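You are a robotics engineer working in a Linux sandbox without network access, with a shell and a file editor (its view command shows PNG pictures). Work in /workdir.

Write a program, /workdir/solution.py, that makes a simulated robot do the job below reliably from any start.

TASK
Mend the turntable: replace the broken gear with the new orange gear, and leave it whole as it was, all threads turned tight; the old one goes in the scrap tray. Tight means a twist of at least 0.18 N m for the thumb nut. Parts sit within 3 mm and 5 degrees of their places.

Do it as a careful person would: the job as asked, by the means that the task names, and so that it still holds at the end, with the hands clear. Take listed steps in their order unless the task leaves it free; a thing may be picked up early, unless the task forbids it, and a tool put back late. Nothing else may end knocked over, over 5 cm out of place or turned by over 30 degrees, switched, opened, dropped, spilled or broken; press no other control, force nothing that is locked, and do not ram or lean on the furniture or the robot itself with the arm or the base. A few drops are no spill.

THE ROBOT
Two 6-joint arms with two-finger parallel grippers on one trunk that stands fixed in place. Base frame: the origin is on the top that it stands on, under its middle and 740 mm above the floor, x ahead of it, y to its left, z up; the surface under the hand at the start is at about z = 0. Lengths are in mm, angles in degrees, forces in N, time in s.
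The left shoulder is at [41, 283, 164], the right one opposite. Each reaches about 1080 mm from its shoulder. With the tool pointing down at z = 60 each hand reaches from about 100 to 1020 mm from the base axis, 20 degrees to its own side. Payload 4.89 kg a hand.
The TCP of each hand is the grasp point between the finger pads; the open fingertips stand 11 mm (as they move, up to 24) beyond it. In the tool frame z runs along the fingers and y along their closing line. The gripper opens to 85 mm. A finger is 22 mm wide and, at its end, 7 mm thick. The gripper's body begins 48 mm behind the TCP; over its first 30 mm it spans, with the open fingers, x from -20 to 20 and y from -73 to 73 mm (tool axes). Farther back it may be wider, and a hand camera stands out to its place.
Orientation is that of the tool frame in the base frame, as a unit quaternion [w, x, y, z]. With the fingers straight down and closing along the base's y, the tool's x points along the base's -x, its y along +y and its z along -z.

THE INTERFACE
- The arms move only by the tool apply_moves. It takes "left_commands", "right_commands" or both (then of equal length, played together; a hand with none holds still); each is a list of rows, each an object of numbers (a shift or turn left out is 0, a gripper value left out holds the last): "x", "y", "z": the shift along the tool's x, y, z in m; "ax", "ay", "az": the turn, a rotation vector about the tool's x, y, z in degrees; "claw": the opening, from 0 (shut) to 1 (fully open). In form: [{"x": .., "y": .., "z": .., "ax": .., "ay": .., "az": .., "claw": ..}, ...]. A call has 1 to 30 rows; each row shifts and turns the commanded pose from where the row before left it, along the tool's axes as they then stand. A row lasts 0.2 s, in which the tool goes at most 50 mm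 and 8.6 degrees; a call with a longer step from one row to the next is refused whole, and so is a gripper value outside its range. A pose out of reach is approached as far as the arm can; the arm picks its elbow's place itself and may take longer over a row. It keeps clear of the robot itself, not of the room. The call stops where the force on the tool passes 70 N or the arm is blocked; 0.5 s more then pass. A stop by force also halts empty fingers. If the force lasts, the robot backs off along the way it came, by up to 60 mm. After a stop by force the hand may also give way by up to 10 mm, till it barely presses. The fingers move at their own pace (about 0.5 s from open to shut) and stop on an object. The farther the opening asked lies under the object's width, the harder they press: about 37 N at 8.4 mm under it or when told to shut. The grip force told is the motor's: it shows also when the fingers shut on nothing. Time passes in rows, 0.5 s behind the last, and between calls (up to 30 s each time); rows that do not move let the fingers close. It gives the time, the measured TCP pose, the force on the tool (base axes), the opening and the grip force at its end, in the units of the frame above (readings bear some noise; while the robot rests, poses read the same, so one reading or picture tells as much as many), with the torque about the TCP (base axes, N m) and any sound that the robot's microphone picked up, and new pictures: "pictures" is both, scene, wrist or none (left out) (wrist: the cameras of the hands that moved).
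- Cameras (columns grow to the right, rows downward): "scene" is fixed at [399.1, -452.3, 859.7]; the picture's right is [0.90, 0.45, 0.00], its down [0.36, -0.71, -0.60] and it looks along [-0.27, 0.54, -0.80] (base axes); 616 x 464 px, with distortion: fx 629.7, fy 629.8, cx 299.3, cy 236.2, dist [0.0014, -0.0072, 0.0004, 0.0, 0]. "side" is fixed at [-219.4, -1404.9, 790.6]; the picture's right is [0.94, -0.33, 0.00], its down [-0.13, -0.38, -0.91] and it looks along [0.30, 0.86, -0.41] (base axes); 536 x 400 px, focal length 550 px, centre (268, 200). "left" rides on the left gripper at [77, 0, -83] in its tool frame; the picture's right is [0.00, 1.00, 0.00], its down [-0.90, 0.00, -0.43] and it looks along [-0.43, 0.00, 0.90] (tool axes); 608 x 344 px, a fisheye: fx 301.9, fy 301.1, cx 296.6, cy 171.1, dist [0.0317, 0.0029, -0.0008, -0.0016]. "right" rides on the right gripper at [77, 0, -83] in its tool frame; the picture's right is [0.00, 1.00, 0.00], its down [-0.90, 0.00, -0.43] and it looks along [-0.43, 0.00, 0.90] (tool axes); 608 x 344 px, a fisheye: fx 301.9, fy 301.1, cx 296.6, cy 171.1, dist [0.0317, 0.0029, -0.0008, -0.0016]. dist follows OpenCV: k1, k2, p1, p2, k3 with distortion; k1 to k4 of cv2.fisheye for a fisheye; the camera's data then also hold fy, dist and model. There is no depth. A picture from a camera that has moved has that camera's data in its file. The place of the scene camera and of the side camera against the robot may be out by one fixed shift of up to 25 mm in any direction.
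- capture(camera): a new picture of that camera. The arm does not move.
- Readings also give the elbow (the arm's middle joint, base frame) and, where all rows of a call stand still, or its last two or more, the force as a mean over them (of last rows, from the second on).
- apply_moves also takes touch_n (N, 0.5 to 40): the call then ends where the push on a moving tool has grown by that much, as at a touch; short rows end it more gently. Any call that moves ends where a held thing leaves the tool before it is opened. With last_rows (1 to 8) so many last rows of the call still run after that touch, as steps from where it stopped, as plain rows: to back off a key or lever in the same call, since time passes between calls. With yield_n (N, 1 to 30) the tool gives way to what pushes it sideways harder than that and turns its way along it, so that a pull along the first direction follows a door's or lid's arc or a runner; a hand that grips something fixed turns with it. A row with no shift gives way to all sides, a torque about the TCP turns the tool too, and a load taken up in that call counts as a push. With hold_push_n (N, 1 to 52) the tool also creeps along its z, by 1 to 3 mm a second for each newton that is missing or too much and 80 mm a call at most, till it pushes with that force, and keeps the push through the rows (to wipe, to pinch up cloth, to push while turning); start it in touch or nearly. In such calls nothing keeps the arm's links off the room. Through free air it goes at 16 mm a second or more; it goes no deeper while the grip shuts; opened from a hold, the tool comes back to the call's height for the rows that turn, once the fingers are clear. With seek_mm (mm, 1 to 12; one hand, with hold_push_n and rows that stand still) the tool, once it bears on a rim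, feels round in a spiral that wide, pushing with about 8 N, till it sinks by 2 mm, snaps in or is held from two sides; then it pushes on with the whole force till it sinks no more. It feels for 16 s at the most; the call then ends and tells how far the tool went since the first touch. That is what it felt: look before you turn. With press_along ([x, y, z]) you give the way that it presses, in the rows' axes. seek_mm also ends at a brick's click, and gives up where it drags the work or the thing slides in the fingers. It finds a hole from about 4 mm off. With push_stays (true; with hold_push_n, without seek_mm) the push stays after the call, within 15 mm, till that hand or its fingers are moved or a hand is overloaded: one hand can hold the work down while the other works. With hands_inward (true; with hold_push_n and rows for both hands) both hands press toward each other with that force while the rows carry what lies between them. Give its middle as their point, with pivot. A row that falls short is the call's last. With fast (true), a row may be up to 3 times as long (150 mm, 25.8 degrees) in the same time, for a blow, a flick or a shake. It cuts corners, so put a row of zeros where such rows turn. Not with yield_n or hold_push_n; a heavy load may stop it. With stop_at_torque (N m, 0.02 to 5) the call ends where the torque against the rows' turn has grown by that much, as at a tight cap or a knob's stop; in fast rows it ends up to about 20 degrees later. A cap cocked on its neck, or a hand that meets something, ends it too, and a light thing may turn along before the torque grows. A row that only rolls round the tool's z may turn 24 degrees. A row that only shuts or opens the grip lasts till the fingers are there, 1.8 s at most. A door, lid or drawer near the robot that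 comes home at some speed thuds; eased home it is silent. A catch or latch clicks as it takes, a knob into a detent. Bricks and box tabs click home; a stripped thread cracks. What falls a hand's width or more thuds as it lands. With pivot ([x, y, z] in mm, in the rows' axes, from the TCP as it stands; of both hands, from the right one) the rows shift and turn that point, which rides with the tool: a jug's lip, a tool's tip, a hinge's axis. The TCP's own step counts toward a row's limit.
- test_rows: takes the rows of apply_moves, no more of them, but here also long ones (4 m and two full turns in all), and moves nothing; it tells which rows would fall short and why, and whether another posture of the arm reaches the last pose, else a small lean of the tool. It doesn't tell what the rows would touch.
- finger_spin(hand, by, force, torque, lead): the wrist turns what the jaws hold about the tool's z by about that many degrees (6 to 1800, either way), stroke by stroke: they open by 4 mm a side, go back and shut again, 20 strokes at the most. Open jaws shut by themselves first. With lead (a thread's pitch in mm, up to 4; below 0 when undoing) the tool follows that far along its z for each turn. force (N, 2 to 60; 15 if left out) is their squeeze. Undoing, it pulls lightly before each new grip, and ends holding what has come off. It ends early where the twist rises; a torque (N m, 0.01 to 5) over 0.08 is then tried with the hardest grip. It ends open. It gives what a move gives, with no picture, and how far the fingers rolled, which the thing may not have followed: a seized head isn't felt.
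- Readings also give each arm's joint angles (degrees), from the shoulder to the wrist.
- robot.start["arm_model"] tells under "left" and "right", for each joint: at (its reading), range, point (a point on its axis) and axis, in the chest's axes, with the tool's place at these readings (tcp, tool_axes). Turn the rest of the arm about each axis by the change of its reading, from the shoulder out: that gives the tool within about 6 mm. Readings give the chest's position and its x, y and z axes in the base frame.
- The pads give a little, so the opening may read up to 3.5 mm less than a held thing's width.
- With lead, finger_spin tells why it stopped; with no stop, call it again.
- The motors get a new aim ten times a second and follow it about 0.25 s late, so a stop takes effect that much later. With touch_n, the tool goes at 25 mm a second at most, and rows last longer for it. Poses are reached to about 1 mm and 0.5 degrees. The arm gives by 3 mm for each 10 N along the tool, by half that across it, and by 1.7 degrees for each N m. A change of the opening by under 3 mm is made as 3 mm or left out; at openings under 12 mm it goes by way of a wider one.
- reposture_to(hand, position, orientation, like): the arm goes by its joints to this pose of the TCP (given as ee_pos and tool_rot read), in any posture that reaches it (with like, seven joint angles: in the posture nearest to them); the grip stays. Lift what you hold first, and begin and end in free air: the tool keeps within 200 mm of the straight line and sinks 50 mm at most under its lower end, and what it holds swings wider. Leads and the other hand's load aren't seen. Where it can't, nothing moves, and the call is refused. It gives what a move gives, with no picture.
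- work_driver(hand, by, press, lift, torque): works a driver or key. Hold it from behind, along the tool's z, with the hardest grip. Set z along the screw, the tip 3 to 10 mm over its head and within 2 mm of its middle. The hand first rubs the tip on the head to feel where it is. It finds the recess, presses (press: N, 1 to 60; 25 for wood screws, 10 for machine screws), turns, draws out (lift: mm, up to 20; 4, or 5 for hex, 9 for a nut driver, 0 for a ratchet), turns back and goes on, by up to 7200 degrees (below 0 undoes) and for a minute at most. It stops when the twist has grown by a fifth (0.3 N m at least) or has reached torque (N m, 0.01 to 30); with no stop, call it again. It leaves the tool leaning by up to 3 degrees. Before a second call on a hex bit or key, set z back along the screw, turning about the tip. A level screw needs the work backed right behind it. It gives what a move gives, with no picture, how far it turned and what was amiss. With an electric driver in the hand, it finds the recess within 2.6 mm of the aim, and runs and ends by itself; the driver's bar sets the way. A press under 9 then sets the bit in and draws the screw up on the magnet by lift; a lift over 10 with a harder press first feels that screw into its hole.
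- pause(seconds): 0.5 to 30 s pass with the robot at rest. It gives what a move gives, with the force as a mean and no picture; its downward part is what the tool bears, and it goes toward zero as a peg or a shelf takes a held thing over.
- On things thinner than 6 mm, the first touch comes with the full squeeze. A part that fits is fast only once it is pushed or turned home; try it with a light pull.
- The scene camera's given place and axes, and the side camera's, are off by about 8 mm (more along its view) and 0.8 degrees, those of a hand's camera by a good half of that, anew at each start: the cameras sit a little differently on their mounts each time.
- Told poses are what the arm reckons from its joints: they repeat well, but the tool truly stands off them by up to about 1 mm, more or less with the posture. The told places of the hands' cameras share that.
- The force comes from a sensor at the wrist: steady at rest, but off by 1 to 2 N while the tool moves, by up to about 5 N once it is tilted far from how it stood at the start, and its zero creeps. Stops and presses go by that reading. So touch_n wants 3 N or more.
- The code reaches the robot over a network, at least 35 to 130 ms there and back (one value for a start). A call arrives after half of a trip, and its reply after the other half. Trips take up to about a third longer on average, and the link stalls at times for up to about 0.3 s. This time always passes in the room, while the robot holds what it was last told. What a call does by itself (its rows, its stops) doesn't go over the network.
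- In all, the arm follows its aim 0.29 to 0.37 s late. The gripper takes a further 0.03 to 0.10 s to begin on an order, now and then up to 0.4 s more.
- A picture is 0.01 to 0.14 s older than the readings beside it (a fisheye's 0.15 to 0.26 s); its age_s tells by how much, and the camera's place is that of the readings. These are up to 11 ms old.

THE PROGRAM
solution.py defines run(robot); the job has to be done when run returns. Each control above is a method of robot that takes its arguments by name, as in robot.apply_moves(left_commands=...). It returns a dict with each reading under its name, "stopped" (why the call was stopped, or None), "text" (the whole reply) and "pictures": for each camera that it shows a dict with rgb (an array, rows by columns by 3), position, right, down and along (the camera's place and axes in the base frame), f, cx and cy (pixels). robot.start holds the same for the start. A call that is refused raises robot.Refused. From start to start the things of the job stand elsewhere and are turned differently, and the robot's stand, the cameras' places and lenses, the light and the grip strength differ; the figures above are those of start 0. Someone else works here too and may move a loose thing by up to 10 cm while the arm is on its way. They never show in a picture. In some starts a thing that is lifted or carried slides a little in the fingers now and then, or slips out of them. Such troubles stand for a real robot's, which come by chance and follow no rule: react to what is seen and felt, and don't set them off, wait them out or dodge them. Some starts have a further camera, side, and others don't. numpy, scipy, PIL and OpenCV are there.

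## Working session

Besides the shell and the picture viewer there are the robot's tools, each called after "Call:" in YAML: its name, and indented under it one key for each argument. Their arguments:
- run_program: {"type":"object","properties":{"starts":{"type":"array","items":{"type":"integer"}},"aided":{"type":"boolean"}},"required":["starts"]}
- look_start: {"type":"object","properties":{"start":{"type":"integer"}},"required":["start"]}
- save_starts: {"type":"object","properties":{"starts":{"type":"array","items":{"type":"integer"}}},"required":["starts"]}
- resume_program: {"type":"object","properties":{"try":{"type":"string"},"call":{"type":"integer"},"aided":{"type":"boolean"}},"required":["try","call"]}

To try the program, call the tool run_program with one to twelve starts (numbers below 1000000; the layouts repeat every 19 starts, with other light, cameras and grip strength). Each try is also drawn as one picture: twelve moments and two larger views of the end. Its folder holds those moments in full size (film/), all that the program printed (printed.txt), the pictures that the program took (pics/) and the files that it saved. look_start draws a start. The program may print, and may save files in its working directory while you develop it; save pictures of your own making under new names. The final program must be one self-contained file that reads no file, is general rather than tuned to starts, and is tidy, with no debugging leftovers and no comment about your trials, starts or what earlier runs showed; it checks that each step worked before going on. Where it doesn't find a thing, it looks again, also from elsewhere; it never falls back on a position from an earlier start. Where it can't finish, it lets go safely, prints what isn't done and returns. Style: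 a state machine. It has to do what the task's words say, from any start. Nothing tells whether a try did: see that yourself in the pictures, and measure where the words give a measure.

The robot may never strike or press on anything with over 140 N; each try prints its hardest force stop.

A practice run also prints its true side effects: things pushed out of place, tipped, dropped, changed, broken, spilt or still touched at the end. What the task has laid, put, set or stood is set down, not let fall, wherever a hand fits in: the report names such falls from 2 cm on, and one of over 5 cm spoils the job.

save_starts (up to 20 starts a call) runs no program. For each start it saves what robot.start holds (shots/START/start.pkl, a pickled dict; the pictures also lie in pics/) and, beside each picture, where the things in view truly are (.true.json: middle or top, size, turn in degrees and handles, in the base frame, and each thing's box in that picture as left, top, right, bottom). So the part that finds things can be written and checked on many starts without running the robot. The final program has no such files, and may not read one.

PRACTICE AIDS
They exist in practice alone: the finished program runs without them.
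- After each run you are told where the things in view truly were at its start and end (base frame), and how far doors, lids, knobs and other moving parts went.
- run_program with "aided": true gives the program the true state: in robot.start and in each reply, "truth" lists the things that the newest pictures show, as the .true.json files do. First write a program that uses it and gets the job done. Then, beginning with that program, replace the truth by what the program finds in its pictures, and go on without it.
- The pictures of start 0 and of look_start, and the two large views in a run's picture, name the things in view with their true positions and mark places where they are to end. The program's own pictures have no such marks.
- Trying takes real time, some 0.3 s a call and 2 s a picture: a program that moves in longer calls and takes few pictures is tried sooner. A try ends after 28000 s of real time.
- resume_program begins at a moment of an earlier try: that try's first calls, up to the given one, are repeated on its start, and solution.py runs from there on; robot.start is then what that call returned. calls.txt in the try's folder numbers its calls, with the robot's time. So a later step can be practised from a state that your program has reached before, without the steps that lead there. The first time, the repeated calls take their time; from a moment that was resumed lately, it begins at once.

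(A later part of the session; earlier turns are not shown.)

```bash
cd /workdir/dev; cat p1_vision.py
```

```text
"""Mend the turntable: take it apart, swap the broken gear for the new one, put it together again.

Lengths are in mm and angles in degrees, in the robot's base frame unless said otherwise.
"""
import math
from dataclasses import dataclass

import cv2
import numpy as np
from scipy import ndimage
from scipy.optimize import least_squares
from scipy.spatial import ConvexHull
from scipy.spatial.transform import Rotation

UP = np.array([0.0, 0.0, 1.0])

# The turntable, along its bridge from the middle of the housing (u) and above the table (z).
PLATE_HALF, PLATE_Z = (107.3, 49.8), 50.0
PINION_U, PIN_U, SHAFT_U, STUD_U = -43.2, -6.8, 40.0, 90.0
TEETH_Z, PIN_Z, STUD_Z, SHAFT_Z = 62.0, 87.0, 98.0, 120.0
PINION_TEETH, GEAR_TEETH, TEAL_TEETH = 10, 14, 18
BRIDGE_HALF = (104.0, 18.0)
DOT_RINGS, DOT_HEIGHT = (57.25, 40.3), 6.6
THREAD_PITCH, THREAD_START = 1.0, 6.5
TRAY_FLOOR = 4.0


# ---------------------------------------------------------------- geometry

def wrap(angle, period=360.0):
    return (angle + period / 2) % period - period / 2


def turn(rotvec):
    return Rotation.from_rotvec(rotvec, degrees=True).as_matrix()


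def heading(angle):
    return np.array([math.cos(math.radians(angle)), math.sin(math.radians(angle)), 0.0])


def bearing(vector):
    return math.degrees(math.atan2(vector[1], vector[0]))


def at_height(point, z):
    return np.array([point[0], point[1], z], float)


def leaning(axis, yaw):
    """The axes of a thing with this yaw that is tipped till its z lies along this axis."""
    return Rotation.align_vectors([axis], [UP])[0].as_matrix() @ turn(UP * yaw)


def apart(a, b):
    return math.hypot(a[0] - b[0], a[1] - b[1])


@dataclass
class Pose:
    """The middle of a thing's underside and its axes."""
    p: np.ndarray
    R: np.ndarray

    @classmethod
    def level(cls, point, yaw=0.0):
        return cls(np.array(point, float), turn(UP * yaw))

    @property
    def yaw(self):
        return bearing(self.R[:, 0])

    @property
    def tilt(self):
        return math.degrees(math.acos(np.clip(self.R[2, 2], -1, 1)))

    def at(self, local):
        return self.p + np.asarray(local, float) @ self.R.T

    def local(self, points):
        return (np.asarray(points, float) - self.p) @ self.R

    def carry(self, inner):
        return Pose(self.at(inner.p), self.R @ inner.R)

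    def relative(self, outer):
        return Pose(self.local(outer.p), self.R.T @ outer.R)


# An outline is an array of rows: a point on an edge and the edge's outward normal.

def circle(radius, z, u=0.0, count=36):
    normals = np.array([heading(a) for a in np.arange(count) * 360 / count])
    return np.hstack([normals * radius + [u, 0, z], normals])


def polygon(corners, z, spacing):
    rows = []
    for a, b in zip(corners, np.roll(corners, -1, axis=0)):
        side = np.subtract(b, a)
        count = max(4, int(np.hypot(*side) / spacing))
        normal = heading(bearing(side) - 90)
        rows += [[*(a + side * t), z, *normal] for t in (np.arange(count) + 1) / (count + 1)]
    return np.array(rows)


def rectangle(half, z, spacing):
    return polygon(np.array([(1, 1), (-1, 1), (-1, -1), (1, -1)]) * half, z, spacing)


PLATE_OUTLINE = rectangle(PLATE_HALF, PLATE_Z, 4.0)
HEX_OUTLINE = polygon(np.array([heading(30 + 60 * k)[:2] * 7.4 for k in range(6)]), 0.0, 1.0)
TRAY_OUTLINE = rectangle((54.5, 44.5), 22.0, 5.0)
PLATTER_DOTS = np.array([heading(30 * k + 15 * ring) * DOT_RINGS[ring] + UP * DOT_HEIGHT
                         for ring in (0, 1) for k in range(12)])


# A solid is an array of points whose convex hull it is.

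def cylinder(radius, bottom, top, u=0.0):
    return np.vstack([circle(radius, bottom, u, 24)[:, :3], circle(radius, top, u, 24)[:, :3], [u, 0, bottom]])


def block(half, bottom, top):
    return np.array([(x, y, z) for x in np.linspace(-half[0], half[0], 15) for y in (-half[1], 0, half[1])
                     for z in (bottom, top)])


@dataclass(eq=False)
class Part:
    """A loose part: its shape (widest solid first), its seat in the turntable and how it is gripped.

    The fingers take it where it is `width` across, with their tips `tip` above its underside.
    """
    name: str
    colour: str
    solids: tuple
    outline: np.ndarray
    seat: tuple
    width: float
    tip: float
    pose: Pose = None
    held: Pose = None
    astray: bool = False

    def __post_init__(self):
        self.points = np.vstack(self.solids)
        self.radius, self.height = self.points[:, 0].max(), self.points[:, 2].max()
        self.waist = UP * (self.solids[0][:, 2].min() + self.solids[0][:, 2].max()) / 2


def make_gear(name, colour):
    outline = np.vstack([circle(11.1, 26.0), circle(4.0, 26.0, count=24)])
    return Part(name, colour, (cylinder(23.0, 0, 12), cylinder(11.0, 12, 26)), outline,
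                (PIN_U, 0.0, PLATE_Z), 22.0, 14.0)


def make_nut(name, u):
    outline = np.vstack([circle(12.8, 16.0), circle(3.0, 16.0, count=20)])
    return Part(name, 'brass', (cylinder(13.0, 4, 16), cylinder(9.0, 0, 4)), outline, (u, 0.0, 86.0), 26.0, 2.0)


def make_bridge():
    holes = [circle(r, 9.0, u, n) for r, u, n in
             ((3.3, -STUD_U, 12), (4.0, PIN_U, 20), (11.0, SHAFT_U, 28), (3.3, STUD_U, 12))]
    outline = np.vstack([rectangle(BRIDGE_HALF, 9.0, 5.0), *holes])
    return Part('bridge', 'blue', (block(BRIDGE_HALF, 0, 9),), outline, (0.0, 0.0, 77.0), 36.0, 1.2)


def make_platter():
    return Part('platter', 'black', (cylinder(68.0, 0, 7), cylinder(23.0, 7, 25)), circle(68.0, 7.0),
                (SHAFT_U, 0.0, 107.0), 46.0, 10.0)


def fingertip(opening):
    """How far the fingertips stand beyond the TCP at this opening."""
    swing = math.asin((37.0 - (85.0 - opening) / 2) / 57.5)
    return 11.0 + 57.5 * (math.cos(swing) - 0.766)


# ---------------------------------------------------------------- pictures

class View:
    """A picture of a hand's fisheye camera, with the tool's pose and opening when it was taken."""

    def __init__(self, picture, tool, opening, mount):
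        self.rgb = picture['rgb'].astype(np.float32)
        self.focal = np.array([picture['f'], picture.get('fy', picture['f'])])
        self.centre = np.array([picture['cx'], picture['cy']])
        self.dist = np.array(picture.get('dist', np.zeros(4)), float)[:4]
        self.told = Pose(tool.p, np.column_stack([picture['right'], picture['down'], picture['along']]))
        self.tool, self.opening = tool, opening
        self.correct(np.append(self.told.local(picture['position']), np.zeros(3)) if mount is None else mount)

    def correct(self, mount):
        """Set the camera's place from the TCP and its turn from the told axes, both in those axes."""
        self.mount, self.camera = mount, self.told.carry(Pose(mount[:3], turn(mount[3:])))
        return self

    def stretch(self, angle):
        return 1 + angle ** 2 * np.polyval(self.dist[::-1], angle ** 2)

    def project(self, points):
        c = self.camera.local(points)
        off_axis = np.hypot(c[..., 0], c[..., 1]) + 1e-9
        angle = np.minimum(np.arctan2(off_axis, c[..., 2]), 1.5)
        return c[..., :2] * (angle * self.stretch(angle) / off_axis)[..., None] * self.focal + self.centre

    def rays(self, pixels):
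        flat = (pixels - self.centre) / self.focal
        angle = bent = np.hypot(flat[..., 0], flat[..., 1])[..., None] + 1e-9
        for _ in range(6):
            angle = bent / self.stretch(angle)
        return np.concatenate([flat * np.sin(angle) / bent, np.cos(angle)], -1) @ self.camera.R.T

    def on_plane(self, pixels, z):
        rays = self.rays(pixels)
        return self.camera.p + rays * ((z - self.camera.p[2]) / rays[..., 2:])

    def colours(self, points):
        """The colours seen at a two-dimensional array of points."""
        pixels = self.project(points).astype(np.float32)
        return cv2.remap(self.rgb, pixels, None, cv2.INTER_LINEAR, borderMode=cv2.BORDER_REPLICATE)

    def shows(self, points):
        """Which points lie in the picture and not behind the fingers."""
        pixels = self.project(points)
        seen = np.all((pixels > 4) & (pixels < np.array(self.rgb.shape[1::-1]) - 5), axis=-1)
        eye, local = self.tool.local(self.camera.p), self.tool.local(points)
        for x in (13.0, 0.0, -13.0):
            share = (eye[0] - x) / np.maximum(eye[0] - local[..., 0], 1e-6)
            crossing = eye + (local - eye) * share[..., None]
            rise = fingertip(self.opening) + 2 - crossing[..., 2]
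            out = np.abs(crossing[..., 1]) - self.opening / 2
            seen &= ~((share < 1.02) & (rise > 0) & (out > -1.5) & (out < 11 + 0.9 * rise))
        return seen


class Grid:
    """A level grid of points around a middle, to turn pictures into plans."""

    def __init__(self, middle, half, cell):
        self.cell = cell
        x, y = (np.arange(-h, h + cell / 2, cell) + m for h, m in zip(np.broadcast_to(half, 2), middle))
        self.points = np.stack([*np.meshgrid(x, y, indexing='ij'), np.zeros((len(x), len(y)))], -1)

    def at(self, z):
        return self.points + UP * z

    def read(self, plan, points):
        index = (np.asarray(points)[..., :2] - self.points[0, 0, :2]) / self.cell
        return ndimage.map_coordinates(plan, np.moveaxis(index, -1, 0), order=1, mode='constant')


def is_colour(rgb, name):
    """Sort pixels by their ratios of red and blue to green, which shade changes little."""
    rgb = np.maximum(rgb, 0) + 6.0
    red, blue = np.log(rgb[..., 0] / rgb[..., 1]), np.log(rgb[..., 2] / rgb[..., 1])
    plain = (np.abs(red) < 0.17) & (np.abs(blue) < 0.22) & (red + blue > -0.2)
    bright = rgb.mean(-1)
    return {
        'mat': (red < -0.08) & (blue < -0.05) & (red + blue < -0.2) & (red - blue > -0.4) & (red - blue < 0.25),
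        'teal': (red < -0.3) & (red - blue < -0.35) & (blue < 0.15),
        'blue': (blue > 0.22) & (blue - red > 0.4),
        'brass': (blue < -0.38) & (red > -0.02) & (red < 0.43) & (red + 0.55 * blue < 0),
        'orange': (red > 0.33) & (blue < -0.25) & (red + 0.45 * blue > 0.05),
        'red': (red > 0.33) & (blue > -0.22),
        'grey': plain,
        'black': plain & (bright < 95),
        'paper': (np.abs(red) < 0.15) & (blue > -0.3) & (blue < 0.12) & (red > -0.07) & (bright > 90),
    }[name]


# ---------------------------------------------------------------- fitting outlines

def placed(outline, pose):
    return pose.at(outline[:, :3]), outline[:, 3:] @ pose.R.T


def sweep(view, outline, pose, span, turns=(0.0,), cell=1.0):
    """The pose near this one at which the outline lies best on steps in colour."""
    shifts = Grid((0, 0), span, cell).points.reshape(-1, 1, 3)
    best = (-1.0, pose)
    for angle in turns:
        turned = Pose(pose.p, turn(UP * angle) @ pose.R)
        points, normals = placed(outline, turned)
        seen = view.shows(points)
        if not seen.any():
            continue
        points, normals = points[seen] + shifts, normals[seen] * cell
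        steps = np.linalg.norm(view.colours(points + normals) - view.colours(points - normals), axis=-1)
        score = np.sqrt(np.minimum(steps, 120)).mean(1)
        if score.max() > best[0]:
            best = (score.max(), Pose(pose.p + shifts[score.argmax(), 0], turned.R))
    return best[1]


def trace(view, points, normals, reach):
    """How far along each normal the strongest step in colour lies, and whether it is a clear one."""
    spacing = 0.15
    offsets = np.arange(-reach - 1.2, reach + 1.2, spacing)
    strip = view.colours(points[:, None] + offsets[:, None] * normals[:, None])
    slope = np.linalg.norm(ndimage.gaussian_filter1d(strip, 0.4 / spacing, axis=1, order=1), axis=-1) / spacing
    peak = np.where(np.abs(offsets) <= reach, slope, 0).argmax(1).clip(1, len(offsets) - 2)
    before, top, after = (slope[np.arange(len(peak)), peak + k] for k in (-1, 0, 1))
    nudge = np.clip(0.5 * (after - before) / np.maximum(2 * top - before - after, 1e-6), -1, 1)
    return offsets[peak] + nudge * spacing, (top > 5) & (top >= before) & (top >= after)


def fit_outline(views, outline, pose, shifts, turns=(), reaches=(2.5, 1.5, 1.0)):
    """Refine a pose along the given shifts and about the given axes.

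    Returns the pose and the share of the visible outline that then lies on edges.
    """
    shifts, turns = np.reshape(shifts, (-1, 3)), np.reshape(turns, (-1, 3))

    def moved(x):
        return Pose(pose.p + x[:len(shifts)] @ shifts, turn(x[len(shifts):] @ turns) @ pose.R)

    x, share = np.zeros(len(shifts) + len(turns)), 0.0
    for reach in reaches:
        local, planes, levels, visible = [], [], [], 0
        points, normals = placed(outline, moved(x))
        for view in views:
            seen = view.shows(points)
            if not seen.any():
                continue
            offsets, clear = trace(view, points[seen], normals[seen], reach)
            edge = (points[seen] + offsets[:, None] * normals[seen])[clear]
            plane = np.cross(edge - view.camera.p, np.cross(moved(x).R[:, 2], normals[seen][clear]))
            plane /= np.linalg.norm(plane, axis=1, keepdims=True)
            local.append(outline[seen][clear, :3])
            planes.append(plane)
            levels.append(plane @ view.camera.p)
            visible += seen.sum()
        if sum(map(len, local)) < 12:
            return pose, 0.0
        local, planes, levels = map(np.concatenate, (local, planes, levels))

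        def misses(x):
            return (moved(x).at(local) * planes).sum(1) - levels

        x = least_squares(lambda x: np.append(misses(x), 0.02 * x), x, loss='cauchy', f_scale=0.15 * reach).x
        share = np.count_nonzero(np.abs(misses(x)) < 0.45) / visible
    return moved(x), share


LEVEL = np.eye(3)[:2]


def tooth_phase(view, centre, teeth, radii, colour):
    """The bearing of one of a gear's teeth, and how clearly they show (0 to 1)."""
    angles = np.arange(0, 360, 1.0)
    ring = centre + np.array([[heading(a) * r for a in angles] for r in np.linspace(*radii, 4)])
    tooth = is_colour(view.colours(ring), colour).mean(0)
    seen = view.shows(ring).all(0)
    if seen.sum() < 90:
        return 0.0, 0.0
    wave = np.mean((tooth[seen] - tooth[seen].mean()) * np.exp(1j * teeth * np.radians(angles[seen])))
    return math.degrees(np.angle(wave)) / teeth, abs(wave) * math.pi


# ---------------------------------------------------------------- the platter's dots

def find_dots(view):
    """The pixel centres of small bright spots on a dark ground."""
    grey = view.rgb.mean(-1)
    ground = cv2.morphologyEx(cv2.GaussianBlur(grey, (0, 0), 1.0), cv2.MORPH_OPEN,
                              cv2.getStructuringElement(cv2.MORPH_ELLIPSE, (27, 27)))
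    lift = grey - ground
    count, labels, boxes, _ = cv2.connectedComponentsWithStats(((lift > 35) & (ground < 105)).astype(np.uint8))
    dots = []
    for label in range(1, count):
        x, y, w, h, area = boxes[label]
        inside = min(x, y, grey.shape[1] - x - w, grey.shape[0] - y - h) >= 3
        if inside and 6 <= area <= 500 and area > 0.5 * w * h and max(w, h) < 3 * min(w, h):
            box = np.s_[y - 2:y + h + 2, x - 2:x + w + 2]
            weight = np.clip(2 * lift[box] / np.percentile(lift[box][labels[box] == label], 80) - 0.5, 0, 1)
            rows, columns = np.mgrid[box]
            dots.append([np.average(columns, weights=weight), np.average(rows, weights=weight)])
    return np.reshape(dots, (-1, 2))


def match_dots(view, pixels, pose, tolerance):
    """Pairs of a seen dot's pixel and the platter's dot that it is."""
    rays = view.rays(pixels)
    towards = pose.at(PLATTER_DOTS) - view.camera.p
    gaps = np.linalg.norm(np.cross(rays[:, None], towards[None]), axis=-1)
    if not len(pixels):
        return pixels, PLATTER_DOTS[:0]
    near = gaps.min(0) < tolerance
    return pixels[gaps.argmin(0)[near]], PLATTER_DOTS[near]


def fit_dots(view, pose, shifts, turns, tolerance=4.0):
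    """Refine the platter's pose from its dots. Returns the pose and how many dots agree."""
    shifts, turns, pixels = np.reshape(shifts, (-1, 3)), np.reshape(turns, (-1, 3)), find_dots(view)

    def moved(x):
        return Pose(pose.p + x[:len(shifts)] @ shifts, turn(x[len(shifts):] @ turns) @ pose.R)

    x = np.zeros(len(shifts) + len(turns))
    for gate in (tolerance, 3.0):
        seen, dots = match_dots(view, pixels, moved(x), gate)
        if len(seen) < 6:
            return pose, 0
        x = least_squares(lambda x: (view.project(moved(x).at(dots)) - seen).ravel(), x,
                          loss='soft_l1', f_scale=0.5).x
    return moved(x), len(match_dots(view, pixels, moved(x), 1.2)[0])


def spot_platter(view, z):
    """The platter's pose if it lies level at about this height in the picture, else None."""
    pixels = find_dots(view)
    pixels = pixels[view.rays(pixels)[:, 2] < -0.3]
    spots = view.on_plane(pixels, z + DOT_HEIGHT)
    best = (9, None)
    for i, j in zip(*np.nonzero(np.triu(np.linalg.norm(spots[:, None] - spots, axis=-1) < 33, 1))):
        chord = spots[j] - spots[i]
        if np.linalg.norm(chord) < 26.5:
            continue
        for side in (-90, 90):
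            middle = (spots[i] + spots[j]) / 2 + heading(bearing(chord) + side) * DOT_RINGS[0] * 0.966
            pose = Pose.level(at_height(middle, z), wrap(bearing(spots[i] - middle), 30))
            count = np.count_nonzero(np.linalg.norm(pose.at(PLATTER_DOTS)[:, None] - spots, axis=-1).min(1) < 5)
            if count > best[0]:
                best = (count, pose)
    if best[1] is None:
        return None
    return fit_dots(view, best[1], LEVEL, UP, 6.0)[0]


def calibrate(views, z):
    """The hand camera's mounting error and the platter's pose, from several pictures of it."""
    found = [(view, spot_platter(view, z)) for view in views]
    found = [(view, pose) for view, pose in found if pose is not None]
    if len(found) < 5:
        return None
    yaw = found[-1][1].yaw
    pairs = [(view, *match_dots(view, find_dots(view), Pose.level(pose.p, yaw + wrap(pose.yaw - yaw, 30)), 4.0))
             for view, pose in found]

    def misses(x):
        pose = Pose.level(at_height(x, z), x[2])
        return np.concatenate([(view.correct(x[3:]).project(pose.at(dots)) - seen).ravel()
                               for view, seen, dots in pairs])

    start = np.array([*found[-1][1].p[:2], yaw, *views[0].mount])
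    x = least_squares(misses, start, loss='soft_l1', f_scale=0.3).x
    if np.median(np.abs(misses(x))) > 0.5:
        return None
    return x[3:], Pose.level(at_height(x, z), x[2])


# ---------------------------------------------------------------- loose things on the table

def blobs(view, colour, z, middle, span, areas):
    """Patches of one colour at a height, as (pose along the patch, length, width, share of mat around it)."""
    grid = Grid(middle, span, 1.5)
    points = grid.at(z)
    rgb = view.colours(points)
    seen = view.shows(points) & (np.linalg.norm(points - view.camera.p, axis=-1) < 2.3 * (view.camera.p[2] - z))
    mask = ndimage.binary_closing(is_colour(rgb, colour) & seen, iterations=2)
    labels, _ = ndimage.label(ndimage.binary_opening(ndimage.binary_fill_holes(mask), iterations=2))
    mat, found = is_colour(rgb, 'mat') | is_colour(rgb, 'red'), []
    for label, size in enumerate(np.bincount(labels.ravel())):
        if label and areas[0] <= size * grid.cell ** 2 <= areas[1]:
            patch = labels == label
            centre, sides, angle = cv2.minAreaRect(points[patch][:, :2].astype(np.float32))
            gap = ndimage.distance_transform_edt(~patch) * grid.cell
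            around = (gap > 5) & (gap < 16) & seen
            pose = Pose.level(at_height(centre, 0), angle + 90 * (sides[1] > sides[0]))
            found.append((pose, max(sides), min(sides), mat[around].mean() if around.any() else 0.0))
    return found


def spot_part(view, part, middle, span):
    """Rough poses of what looks like this part lying on the mat."""
    if part.name == 'platter':
        pose = spot_platter(view, 0.0)
        return [] if pose is None else [pose]
    if part.name == 'bridge':
        return [pose for pose, length, width, mat in blobs(view, 'blue', 7.0, middle, span, (4000, 12000))
                if 150 < length < 240 and width < 60 and mat > 0.3]
    disc = math.pi * part.radius ** 2
    return [pose for pose, length, width, mat in blobs(view, part.colour, 9.0, middle, span, (0.5 * disc, 3 * disc))
            if length < 2 * part.radius + 35 and width > 1.3 * part.radius and mat > 0.4]


def spot_tray(view, middle, span):
    return [pose for pose, length, width, _ in blobs(view, 'red', 16.0, middle, span, (7000, 16000))
            if 100 < length < 150 and 80 < width < 125]


def refine_part(view, part, pose):
    """The exact pose of a level part from a rough one, and how well it fits (0 to 1)."""
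    if part.name == 'platter':
        pose, count = fit_dots(view, pose, LEVEL, UP)
        return pose, count / 20
    if part.name == 'bridge':
        ways = [Pose.level(pose.p, pose.yaw + flip) for flip in (0, 180)]
        ways = [sweep(view, part.outline, way, 6, np.arange(-2, 2.5)) for way in ways]
        return max((fit_outline([view], part.outline, way, LEVEL, UP) for way in ways), key=lambda fit: fit[1])
    return fit_outline([view], part.outline, sweep(view, part.outline, pose, 7, cell=0.7), LEVEL, (), (1.5, 1.0))


# ---------------------------------------------------------------- parts that lie anyhow

class Silhouette:
    """The patches of a part's colour in a picture, without those of known things of the same colour."""

    def __init__(self, view, part, lookalikes):
        self.view, self.part = view, part
        pixels = np.moveaxis(np.indices(view.rgb.shape[1::-1], float), 0, -1).swapaxes(0, 1)
        unsure = (~view.shows(view.camera.p + view.rays(pixels) * 400)).astype(np.uint8)
        for solid in lookalikes:
            cv2.fillConvexPoly(unsure, cv2.convexHull(view.project(solid).round().astype(np.int32)), 1)
        self.unsure = ndimage.binary_dilation(unsure, iterations=3)
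        mask = ndimage.binary_opening(is_colour(view.rgb, part.colour) & ~self.unsure)
        disc = cv2.getStructuringElement(cv2.MORPH_ELLIPSE, (11, 11) if 'gear' in part.name else (3, 3))
        self.mask = ndimage.binary_fill_holes(cv2.morphologyEx(mask.astype(np.uint8), cv2.MORPH_CLOSE, disc))
        self.eye = self.distance = self.rim = None

    def covers(self, points):
        pixels = self.view.project(points)
        return ndimage.map_coordinates(self.mask, [pixels[..., 1], pixels[..., 0]], order=0)

    def flat(self, points):
        local = self.eye.local(points)
        return local[:, :2] * self.distance / local[:, 2:]

    def face(self, middle):
        """Trace the rim of the patches around a point, as seen in a plane across the line of sight."""
        camera = self.view.camera
        sight = middle - camera.p
        self.distance = np.linalg.norm(sight)
        self.eye = Pose(camera.p, leaning(sight, 0.0))
        sure = ~ndimage.binary_dilation(self.unsure, iterations=2)
        rims = [np.zeros((0, 2))]
        for contour in cv2.findContours(self.mask.astype(np.uint8), cv2.RETR_EXTERNAL, cv2.CHAIN_APPROX_NONE)[0]:
            pixels = contour[:, 0]
            rim = self.flat(camera.p + self.view.rays(pixels.astype(float)))
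            if len(rim) > 20 and np.linalg.norm(rim.mean(0)) < self.part.radius + 10:
                rims.append(rim[sure[pixels[:, 1], pixels[:, 0]]][::1 + len(rim) // 100])
        self.rim = np.vstack(rims)

    def misses(self, pose):
        """How far each point of the rim lies outside the part at this pose."""
        gaps = []
        for solid in self.part.solids:
            hull = cv2.convexHull(self.flat(pose.at(solid)).astype(np.float32), returnPoints=False)[:, 0]
            corners = self.flat(pose.at(solid[hull]))
            normals = (np.roll(corners, -1, axis=0) - corners)[:, ::-1] * [1, -1]
            normals /= np.linalg.norm(normals, axis=1, keepdims=True) + 1e-9
            gaps.append((self.rim @ normals.T - (corners * normals).sum(1)).max(1))
        return np.min(gaps, axis=0) + 0.4


def carve(silhouettes, near, possible):
    """The middle of the largest lump of possible space that most silhouettes cover, or None."""
    space = np.stack([Grid(near[:2], 170, 3.0).at(z) for z in np.arange(2, 135, 3.0)])
    votes = sum(silhouette.covers(space).astype(int) for silhouette in silhouettes) * possible(space[0])
    for needed in range(len(silhouettes), 1, -1):
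        labels, count = ndimage.label(votes >= needed)
        sizes = np.bincount(labels.ravel())[1:]
        if count and sizes.max() >= 80:
            return space[labels == sizes.argmax() + 1].mean(0)
    return None


def fit_silhouettes(silhouettes, part, middle):
    """The pose at which a part casts these silhouettes, and the share of their rims that it explains."""
    for silhouette in silhouettes:
        silhouette.face(middle)
    if sum(len(silhouette.rim) for silhouette in silhouettes) < 40:
        return None, 0.0

    def posed(x, axes):
        axes = turn(x[3:]) @ axes
        return Pose(middle + x[:3] - axes @ part.waist, axes)

    def misses(x, axes):
        pose = posed(x, axes)
        sunk = min(pose.at(part.points)[:, 2].min(), 0.0)
        return np.concatenate([*(silhouette.misses(pose) for silhouette in silhouettes), np.full(30, sunk), 0.002 * x])

    tilts = (0, 35) if part.radius > 50 else (0, 45, 90, 135, 180)
    starts = [turn(UP * yaw) @ turn([0, tilt, 0]) for tilt in tilts for yaw in range(0, 360, 45)]
    scale = np.array([1, 1, 1, *[57 / part.radius] * 3])
    fits = [(least_squares(misses, np.zeros(6), args=(axes,), loss='cauchy', f_scale=3.0, x_scale=3 * scale,
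                           max_nfev=12), axes) for axes in starts]
    fits = [(least_squares(misses, fit.x, args=(axes,), loss='cauchy', f_scale=0.7, x_scale=scale, max_nfev=25), axes)
            for fit, axes in sorted(fits, key=lambda pair: pair[0].cost)[:12]]
    fit, axes = min(fits, key=lambda pair: pair[0].cost)
    pose = posed(fit.x, axes)
    if part.radius > 50 and pose.tilt > 90:
        pose = pose.carry(Pose(2 * part.waist, turn([180, 0, 0])))
    return pose, np.mean(np.abs(fit.fun[:-36]) < 1.5)
```

```bash
cd /workdir/dev; cat p2_arm.py
```

```text
# ---------------------------------------------------------------- the arms

FINGERS_DOWN = np.diag([-1.0, 1.0, -1.0])
NO_LEAN = np.zeros(3)
WRIST_OFFSET, WRIST_TWIST = 133.0, 163.0
CAMERA_BACK, FINGER_HALF = 77.0, 11.0
OPEN = 85.0
FOLDED_Z = 480.0


class Stuck(Exception):
    """A step did not work; it may be tried again."""


def lost(part, why):
    """Mark a part as astray, so that it is looked for afresh, and give the setback to raise."""
    part.astray = True
    return Stuck(f'the {part.name} {why}')


class Arm:
    """One arm. Its aim is the pose that the robot was last told: a place, a yaw and a lean."""

    def __init__(self, robot, side):
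        self.robot, self.side = robot, side
        self.outward = 1 if side == 'left' else -1
        self.base = np.array([60.0, 420.0 * self.outward, 0.0])
        self.mount = self.part = None
        self.gripped = 0.0
        self.read(robot.start)
        self.adopt()

    def read(self, reply):
        def value(name):
            return reply[f'{self.side}_{name}']

        w, x, y, z = value('tool_rot')
        self.tool = Pose(np.array(value('ee_pos'), float), Rotation.from_quat([x, y, z, w]).as_matrix())
        self.force = np.array(reply.get(f'{self.side}_mean force', value('ft_force')), float)
        self.twist = value('moment')[2]
        self.opening = value('grip_width')
        joints = value('joint angles')
        rough = self.outward * (joints[6] - joints[0])
        self.true_yaw = rough + wrap(bearing(self.tool.R[:, 1]) - 90 - rough)

    def adopt(self):
        """Take the measured pose as the aim."""
        self.place, self.yaw = self.tool.p.copy(), self.true_yaw
        self.lean = self.yaw_and_lean(self.tool.R)[1]

    @staticmethod
    def axes(yaw, lean=NO_LEAN):
        return turn(lean) @ turn(UP * yaw) @ FINGERS_DOWN

    def pitched(self, yaw, pitch):
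        """The tool's axes when it leans about its closing line; a positive pitch lifts the camera."""
        return self.axes(yaw, heading(yaw + 90) * pitch)

    def yaw_and_lean(self, axes):
        yaw = bearing(axes[:, 1]) - 90
        return yaw, Rotation.from_matrix(axes @ self.axes(yaw).T).as_rotvec(degrees=True)

    def plane(self, point):
        """The bearing of the arm's plane with the hand over this point; the wrist twists about it."""
        reach = max(apart(point, self.base), WRIST_OFFSET)
        return bearing(point - self.base) + self.outward * math.degrees(math.asin(WRIST_OFFSET / reach))

    def allowed(self, point, yaw, period=360.0, near=None):
        """Of the yaws that differ from this one by whole periods, the nearest that the wrist allows."""
        plane = self.plane(point)
        options = sorted(yaw + period * np.arange(-30, 31), key=lambda y: abs(y - (self.yaw if near is None else near)))
        return next((y for y in options if abs(y - plane) <= WRIST_TWIST + 5), plane + wrap(yaw - plane))

    def within_reach(self, point):
        """The nearest point that is neither too close to the arm's base nor too far from it."""
        reach = apart(point, self.base)
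        farthest = 100 + math.sqrt(790 ** 2 - (point[2] + 78) ** 2)
        return at_height(self.base + (point - self.base) * np.clip(reach, 280, farthest) / reach, point[2])

    def balls(self, point, yaw, lean, opening):
        """The hand and the wrist as spheres: rows of x, y, z and radius."""
        tool, tip, half = Pose(point, self.axes(yaw, lean)), fingertip(opening), opening / 2
        hand = [(0, 0, -90, 42), (0, 0, -135, 45), (45, 0, -105, 20), (CAMERA_BACK, 0, -92, 28)]
        for s in (-1, 1):
            hand += [(-7, s * (half + 4), tip - 5, 5), (7, s * (half + 4), tip - 5, 5),
                     (0, s * (half + 8), tip - 24, 13), (0, s * (half + 18), tip - 48, 19), (0, s * 50, -65, 23)]
        hand = np.array(hand, float)
        hand[:, :3] = tool.at(hand[:, :3])
        joint = tool.at((0, 0, -242))
        out = heading(self.plane(joint) + 90 * self.outward)
        back = np.cross(out, tool.R[:, 2]) * self.outward
        back /= np.linalg.norm(back)
        wrist = [(*(joint + back * b + out * o), 60) for b, o in ((0, 0), (100, 0), (100, 75), (100, 140), (170, 130))]
        return np.vstack([hand, wrist])

    def rows(self, path):
        rows, place, axes = [], self.place, self.axes(self.yaw, self.lean)
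        for next_place, yaw, lean in path:
            shift = (next_place - place) @ axes / 1000
            rotvec = Rotation.from_matrix(axes.T @ self.axes(yaw, lean)).as_rotvec(degrees=True)
            rows.append(dict(zip(('x', 'y', 'z', 'ax', 'ay', 'az'), map(float, (*shift, *rotvec)))))
            place, axes = next_place, self.axes(yaw, lean)
        return rows

    @property
    def aim(self):
        return self.place, self.yaw, self.lean

    @staticmethod
    def between(start, end, step, swing=8.0):
        """Even steps from one (place, yaw, lean) to another."""
        angle = abs(end[1] - start[1]) + np.linalg.norm(end[2] - start[2])
        count = max(1, math.ceil(np.linalg.norm(end[0] - start[0]) / step), math.ceil(angle / swing))
        return [tuple(a + (b - a) * t for a, b in zip(start, end)) for t in np.arange(1, count + 1) / count]

    def way(self, point, yaw, lean):
        """A level way from the aim to over a point. The tool leans only at its ends."""
        there = at_height(point, self.place[2])
        stops = [self.aim, (self.place, self.yaw, NO_LEAN), (there, yaw, NO_LEAN), (there, yaw, lean)]
        if max(np.linalg.norm(self.lean), np.linalg.norm(lean)) < 5:
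            del stops[1:3]
        return [self.aim] + [pose for start, end in zip(stops, stops[1:]) for pose in self.between(start, end, 28.0)]

    def send(self, rows, **options):
        try:
            reply = self.robot.apply_moves(**{f'{self.side}_commands': rows}, **options)
        except self.robot.Refused as refusal:
            raise Stuck(f'the robot refused a move: {refusal}') from refusal
        self.read(reply)
        return reply['stopped']

    def follow(self, path, opening=None, settle=0, **options):
        """Go along a path of (place, yaw, lean). Returns True if it was stopped on the way."""
        path = path + path[-1:] * settle
        for first in range(0, len(path), 30):
            piece = path[first:first + 30]
            rows = self.rows(piece)
            if opening is not None:
                rows[0]['claw'] = opening / OPEN
            stopped = self.send(rows, **options)
            self.update_aim(piece, stopped, 'hold_push_n' in options)
            self.check_hold()
            if stopped:
                return True
        return False

    def update_aim(self, path, stopped, pushed):
        start = self.place
        self.place, self.yaw, self.lean = path[-1]
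        way = self.place - start
        if stopped:
            self.yaw = self.true_yaw
            if np.linalg.norm(way) > 0.01:
                self.place = start + way * np.clip((self.tool.p - start) @ way / (way @ way), 0, 1)
        if pushed:
            self.place = at_height(self.place, self.tool.p[2] - 0.3 * self.force[2])
        if np.linalg.norm(self.tool.p - self.place) > 6 or abs(self.true_yaw - self.yaw) > 3:
            self.adopt()
        elif np.linalg.norm(self.force) < 2.5 and not stopped:
            self.place = self.place + min(0.35 + np.linalg.norm(way) / 250, 0.9) * (self.tool.p - self.place)
            self.yaw += 0.3 * (self.true_yaw - self.yaw)

    def check_hold(self):
        if self.part is not None and self.opening < self.gripped - 8:
            part, self.part = self.part, None
            part.pose = self.tool.carry(part.held)
            raise lost(part, 'slipped from the fingers')

    def glide(self, path, opening=None, settle=0, **options):
        """Go along a path to its end."""
        if self.follow(path, opening, settle, **options) or np.linalg.norm(self.tool.p - path[-1][0]) > 6:
            raise Stuck(f'the {self.side} hand did not get to {np.round(path[-1][0])}')

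    def move(self, point, yaw=None, lean=NO_LEAN, step=45.0, **options):
        """Go in a straight line. Returns True if a touch that was asked for ended it early."""
        path = self.between(self.aim, (np.array(point, float), self.yaw if yaw is None else yaw, lean), step)
        if 'touch_n' in options:
            return self.follow(path, **options)
        self.glide(path, **options)
        return False

    def rise(self, z, **options):
        return self.move(at_height(self.place, z), lean=self.lean, **options)

    def roll(self, yaw, climb=0.0, swing=23.9, **options):
        """Turn about the tool's own axis. Returns True if it was stopped on the way."""
        return self.follow(self.between(self.aim, (self.place + UP * climb, yaw, self.lean), 45.0, swing), **options)

    def folded(self, plane):
        """The hand's place when the arm is drawn in, high over its base."""
        return self.base + heading(plane) * 170 + heading(plane - 90 * self.outward) * WRIST_OFFSET + UP * FOLDED_Z

    def swing(self, plane):
        """Draw the arm in and turn it about its base."""
        start = self.plane(self.place)
        self.rise(FOLDED_Z)
        self.move(self.folded(start), start)
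        planes = np.linspace(start, plane, 2 + int(abs(plane - start) / 7))[1:]
        self.glide([(self.folded(p), p, NO_LEAN) for p in planes])

    def hover(self, point, yaw, lean=NO_LEAN):
        """Go to a pose exactly. Very small steps are not followed, so each correction starts from above."""
        for _ in range(3):
            self.follow([(point + UP * 2, yaw, lean), (point, yaw, lean)], settle=2)
            if apart(self.tool.p, point) < 0.45 and abs(self.true_yaw - yaw) < 0.3:
                break

    def grip(self, opening, settle=0):
        self.follow([self.aim], opening, settle)

    def view(self):
        picture = self.robot.capture(camera=self.side)['pictures'][self.side]
        return View(picture, self.tool, self.opening, self.mount)


# ---------------------------------------------------------------- the table

class Table:
    """A plan of the table: where bare mat was seen, and where the leaflet stands."""

    def __init__(self):
        self.grid = Grid((360, 0), (420, 700), 4.0)
        self.points = self.grid.points
        self.mat, self.paper = (np.zeros(self.points.shape[:2], bool) for _ in range(2))

    def note(self, view, housing):
        """Enter a picture. A steep view of a place replaces what was known of it."""
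        eye = view.camera.p
        slant = np.linalg.norm(self.points[..., :2] - eye[:2], axis=-1) / eye[2]
        seen = view.shows(self.points) & (slant < 1.8)
        for z in (0, 50, 85, 120):
            crossing = housing.local(eye + (self.points - eye) * (1 - z / eye[2]))
            seen &= (np.abs(crossing[..., 0]) > 118) | (np.abs(crossing[..., 1]) > (60 if z < 60 else 78))
        rgb = view.colours(self.points)
        mat = ndimage.binary_closing(is_colour(rgb, 'mat'), np.ones((3, 3)))
        paper = ndimage.binary_opening(is_colour(rgb, 'paper') & seen, np.ones((4, 4)))
        self.mat = np.where(seen & (slant < 0.8), mat, self.mat | (seen & mat))
        self.paper = (self.paper | paper) & ~self.mat

    def disc(self, centre, radius):
        return np.linalg.norm(self.points[..., :2] - centre[:2], axis=-1) <= radius + 2

    def box(self, pose, half):
        return np.all(np.abs(pose.local(self.points)[..., :2]) <= np.add(half, 2), axis=-1)

    def footprint(self, solid):
        sides = ConvexHull(solid[:, :2]).equations
        return np.all(self.points[..., :2] @ sides[:, :2].T + sides[:, 2] <= 2, axis=-1)

    def leaflet_heights(self):
        """The leaflet leans back: from its front edge it rises 2 mm for each mm."""
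        heights, row = np.zeros(self.mat.shape), np.zeros(self.mat.shape[1])
        for i in np.nonzero(self.points[:, 0, 0] > 250)[0]:
            behind = ~self.mat[i] & (self.paper[i] | (row > 0))
            heights[i] = row = np.where(behind, np.clip(row + 2 * self.grid.cell, 15, 270), 0)
        return ndimage.maximum_filter1d(heights, 15, axis=1)

    def far_edge(self):
        """Where the mat ends; a wall may stand behind it."""
        rows = np.nonzero(self.mat.sum(1) >= 20)[0]
        return self.points[rows[-1] if len(rows) else -1, 0, 0]

    def heights(self, housing, tray, parts):
        """How high things stand at each point of the plan."""
        shapes = [(self.disc(np.zeros(2), 75), 130), (self.disc(np.array([60, 420]), 78), 240),
                  (self.disc(np.array([60, -420]), 78), 150), (self.points[..., 0] > max(self.far_edge(), 680), 600)]
        if housing is not None:
            shapes += [(self.box(housing, PLATE_HALF), PLATE_Z), (self.box(housing, (70, 28)), TEETH_Z),
                       (self.box(housing, (97, 7)), STUD_Z), (self.disc(housing.at((SHAFT_U, 0, 0)), 10), SHAFT_Z)]
        if tray is not None:
            shapes += [(self.box(tray, (55, 45)), TRAY_FLOOR), (self.box(tray, (55, 45)) & ~self.box(tray, (46, 36)), 22)]
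        for part in parts:
            solids = [part.pose.at(solid) for solid in part.solids]
            shapes += [(self.footprint(solid), solid[:, 2].max()) for solid in solids]
        return np.max([self.leaflet_heights(), *(mask * height for mask, height in shapes)], axis=0)

    def columns(self, heights, balls):
        """For the things near some spheres: their level distances from each sphere, and their heights."""
        low, high = balls[:, :2].min(0) - 120, balls[:, :2].max(0) + 120
        near = (heights > 0) & np.all((self.points[..., :2] > low) & (self.points[..., :2] < high), axis=-1)
        return np.linalg.norm(balls[:, None, :2] - self.points[near][:, :2], axis=-1), heights[near]

    def clearance(self, heights, balls):
        level, tops = self.columns(heights, balls)
        return np.min(np.hypot(level, np.maximum(balls[:, 2:3] - tops, 0)) - balls[:, 3:], initial=100.0)

    def lift_needed(self, heights, balls, margin):
        """How far the spheres must rise to clear everything by this margin."""
        level, tops = self.columns(heights, balls)
        room = (balls[:, 3:] + margin) ** 2 - level ** 2
        return np.max(np.where(room > 0, tops + np.sqrt(np.abs(room)) - balls[:, 2:3], 0), initial=0.0)
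```

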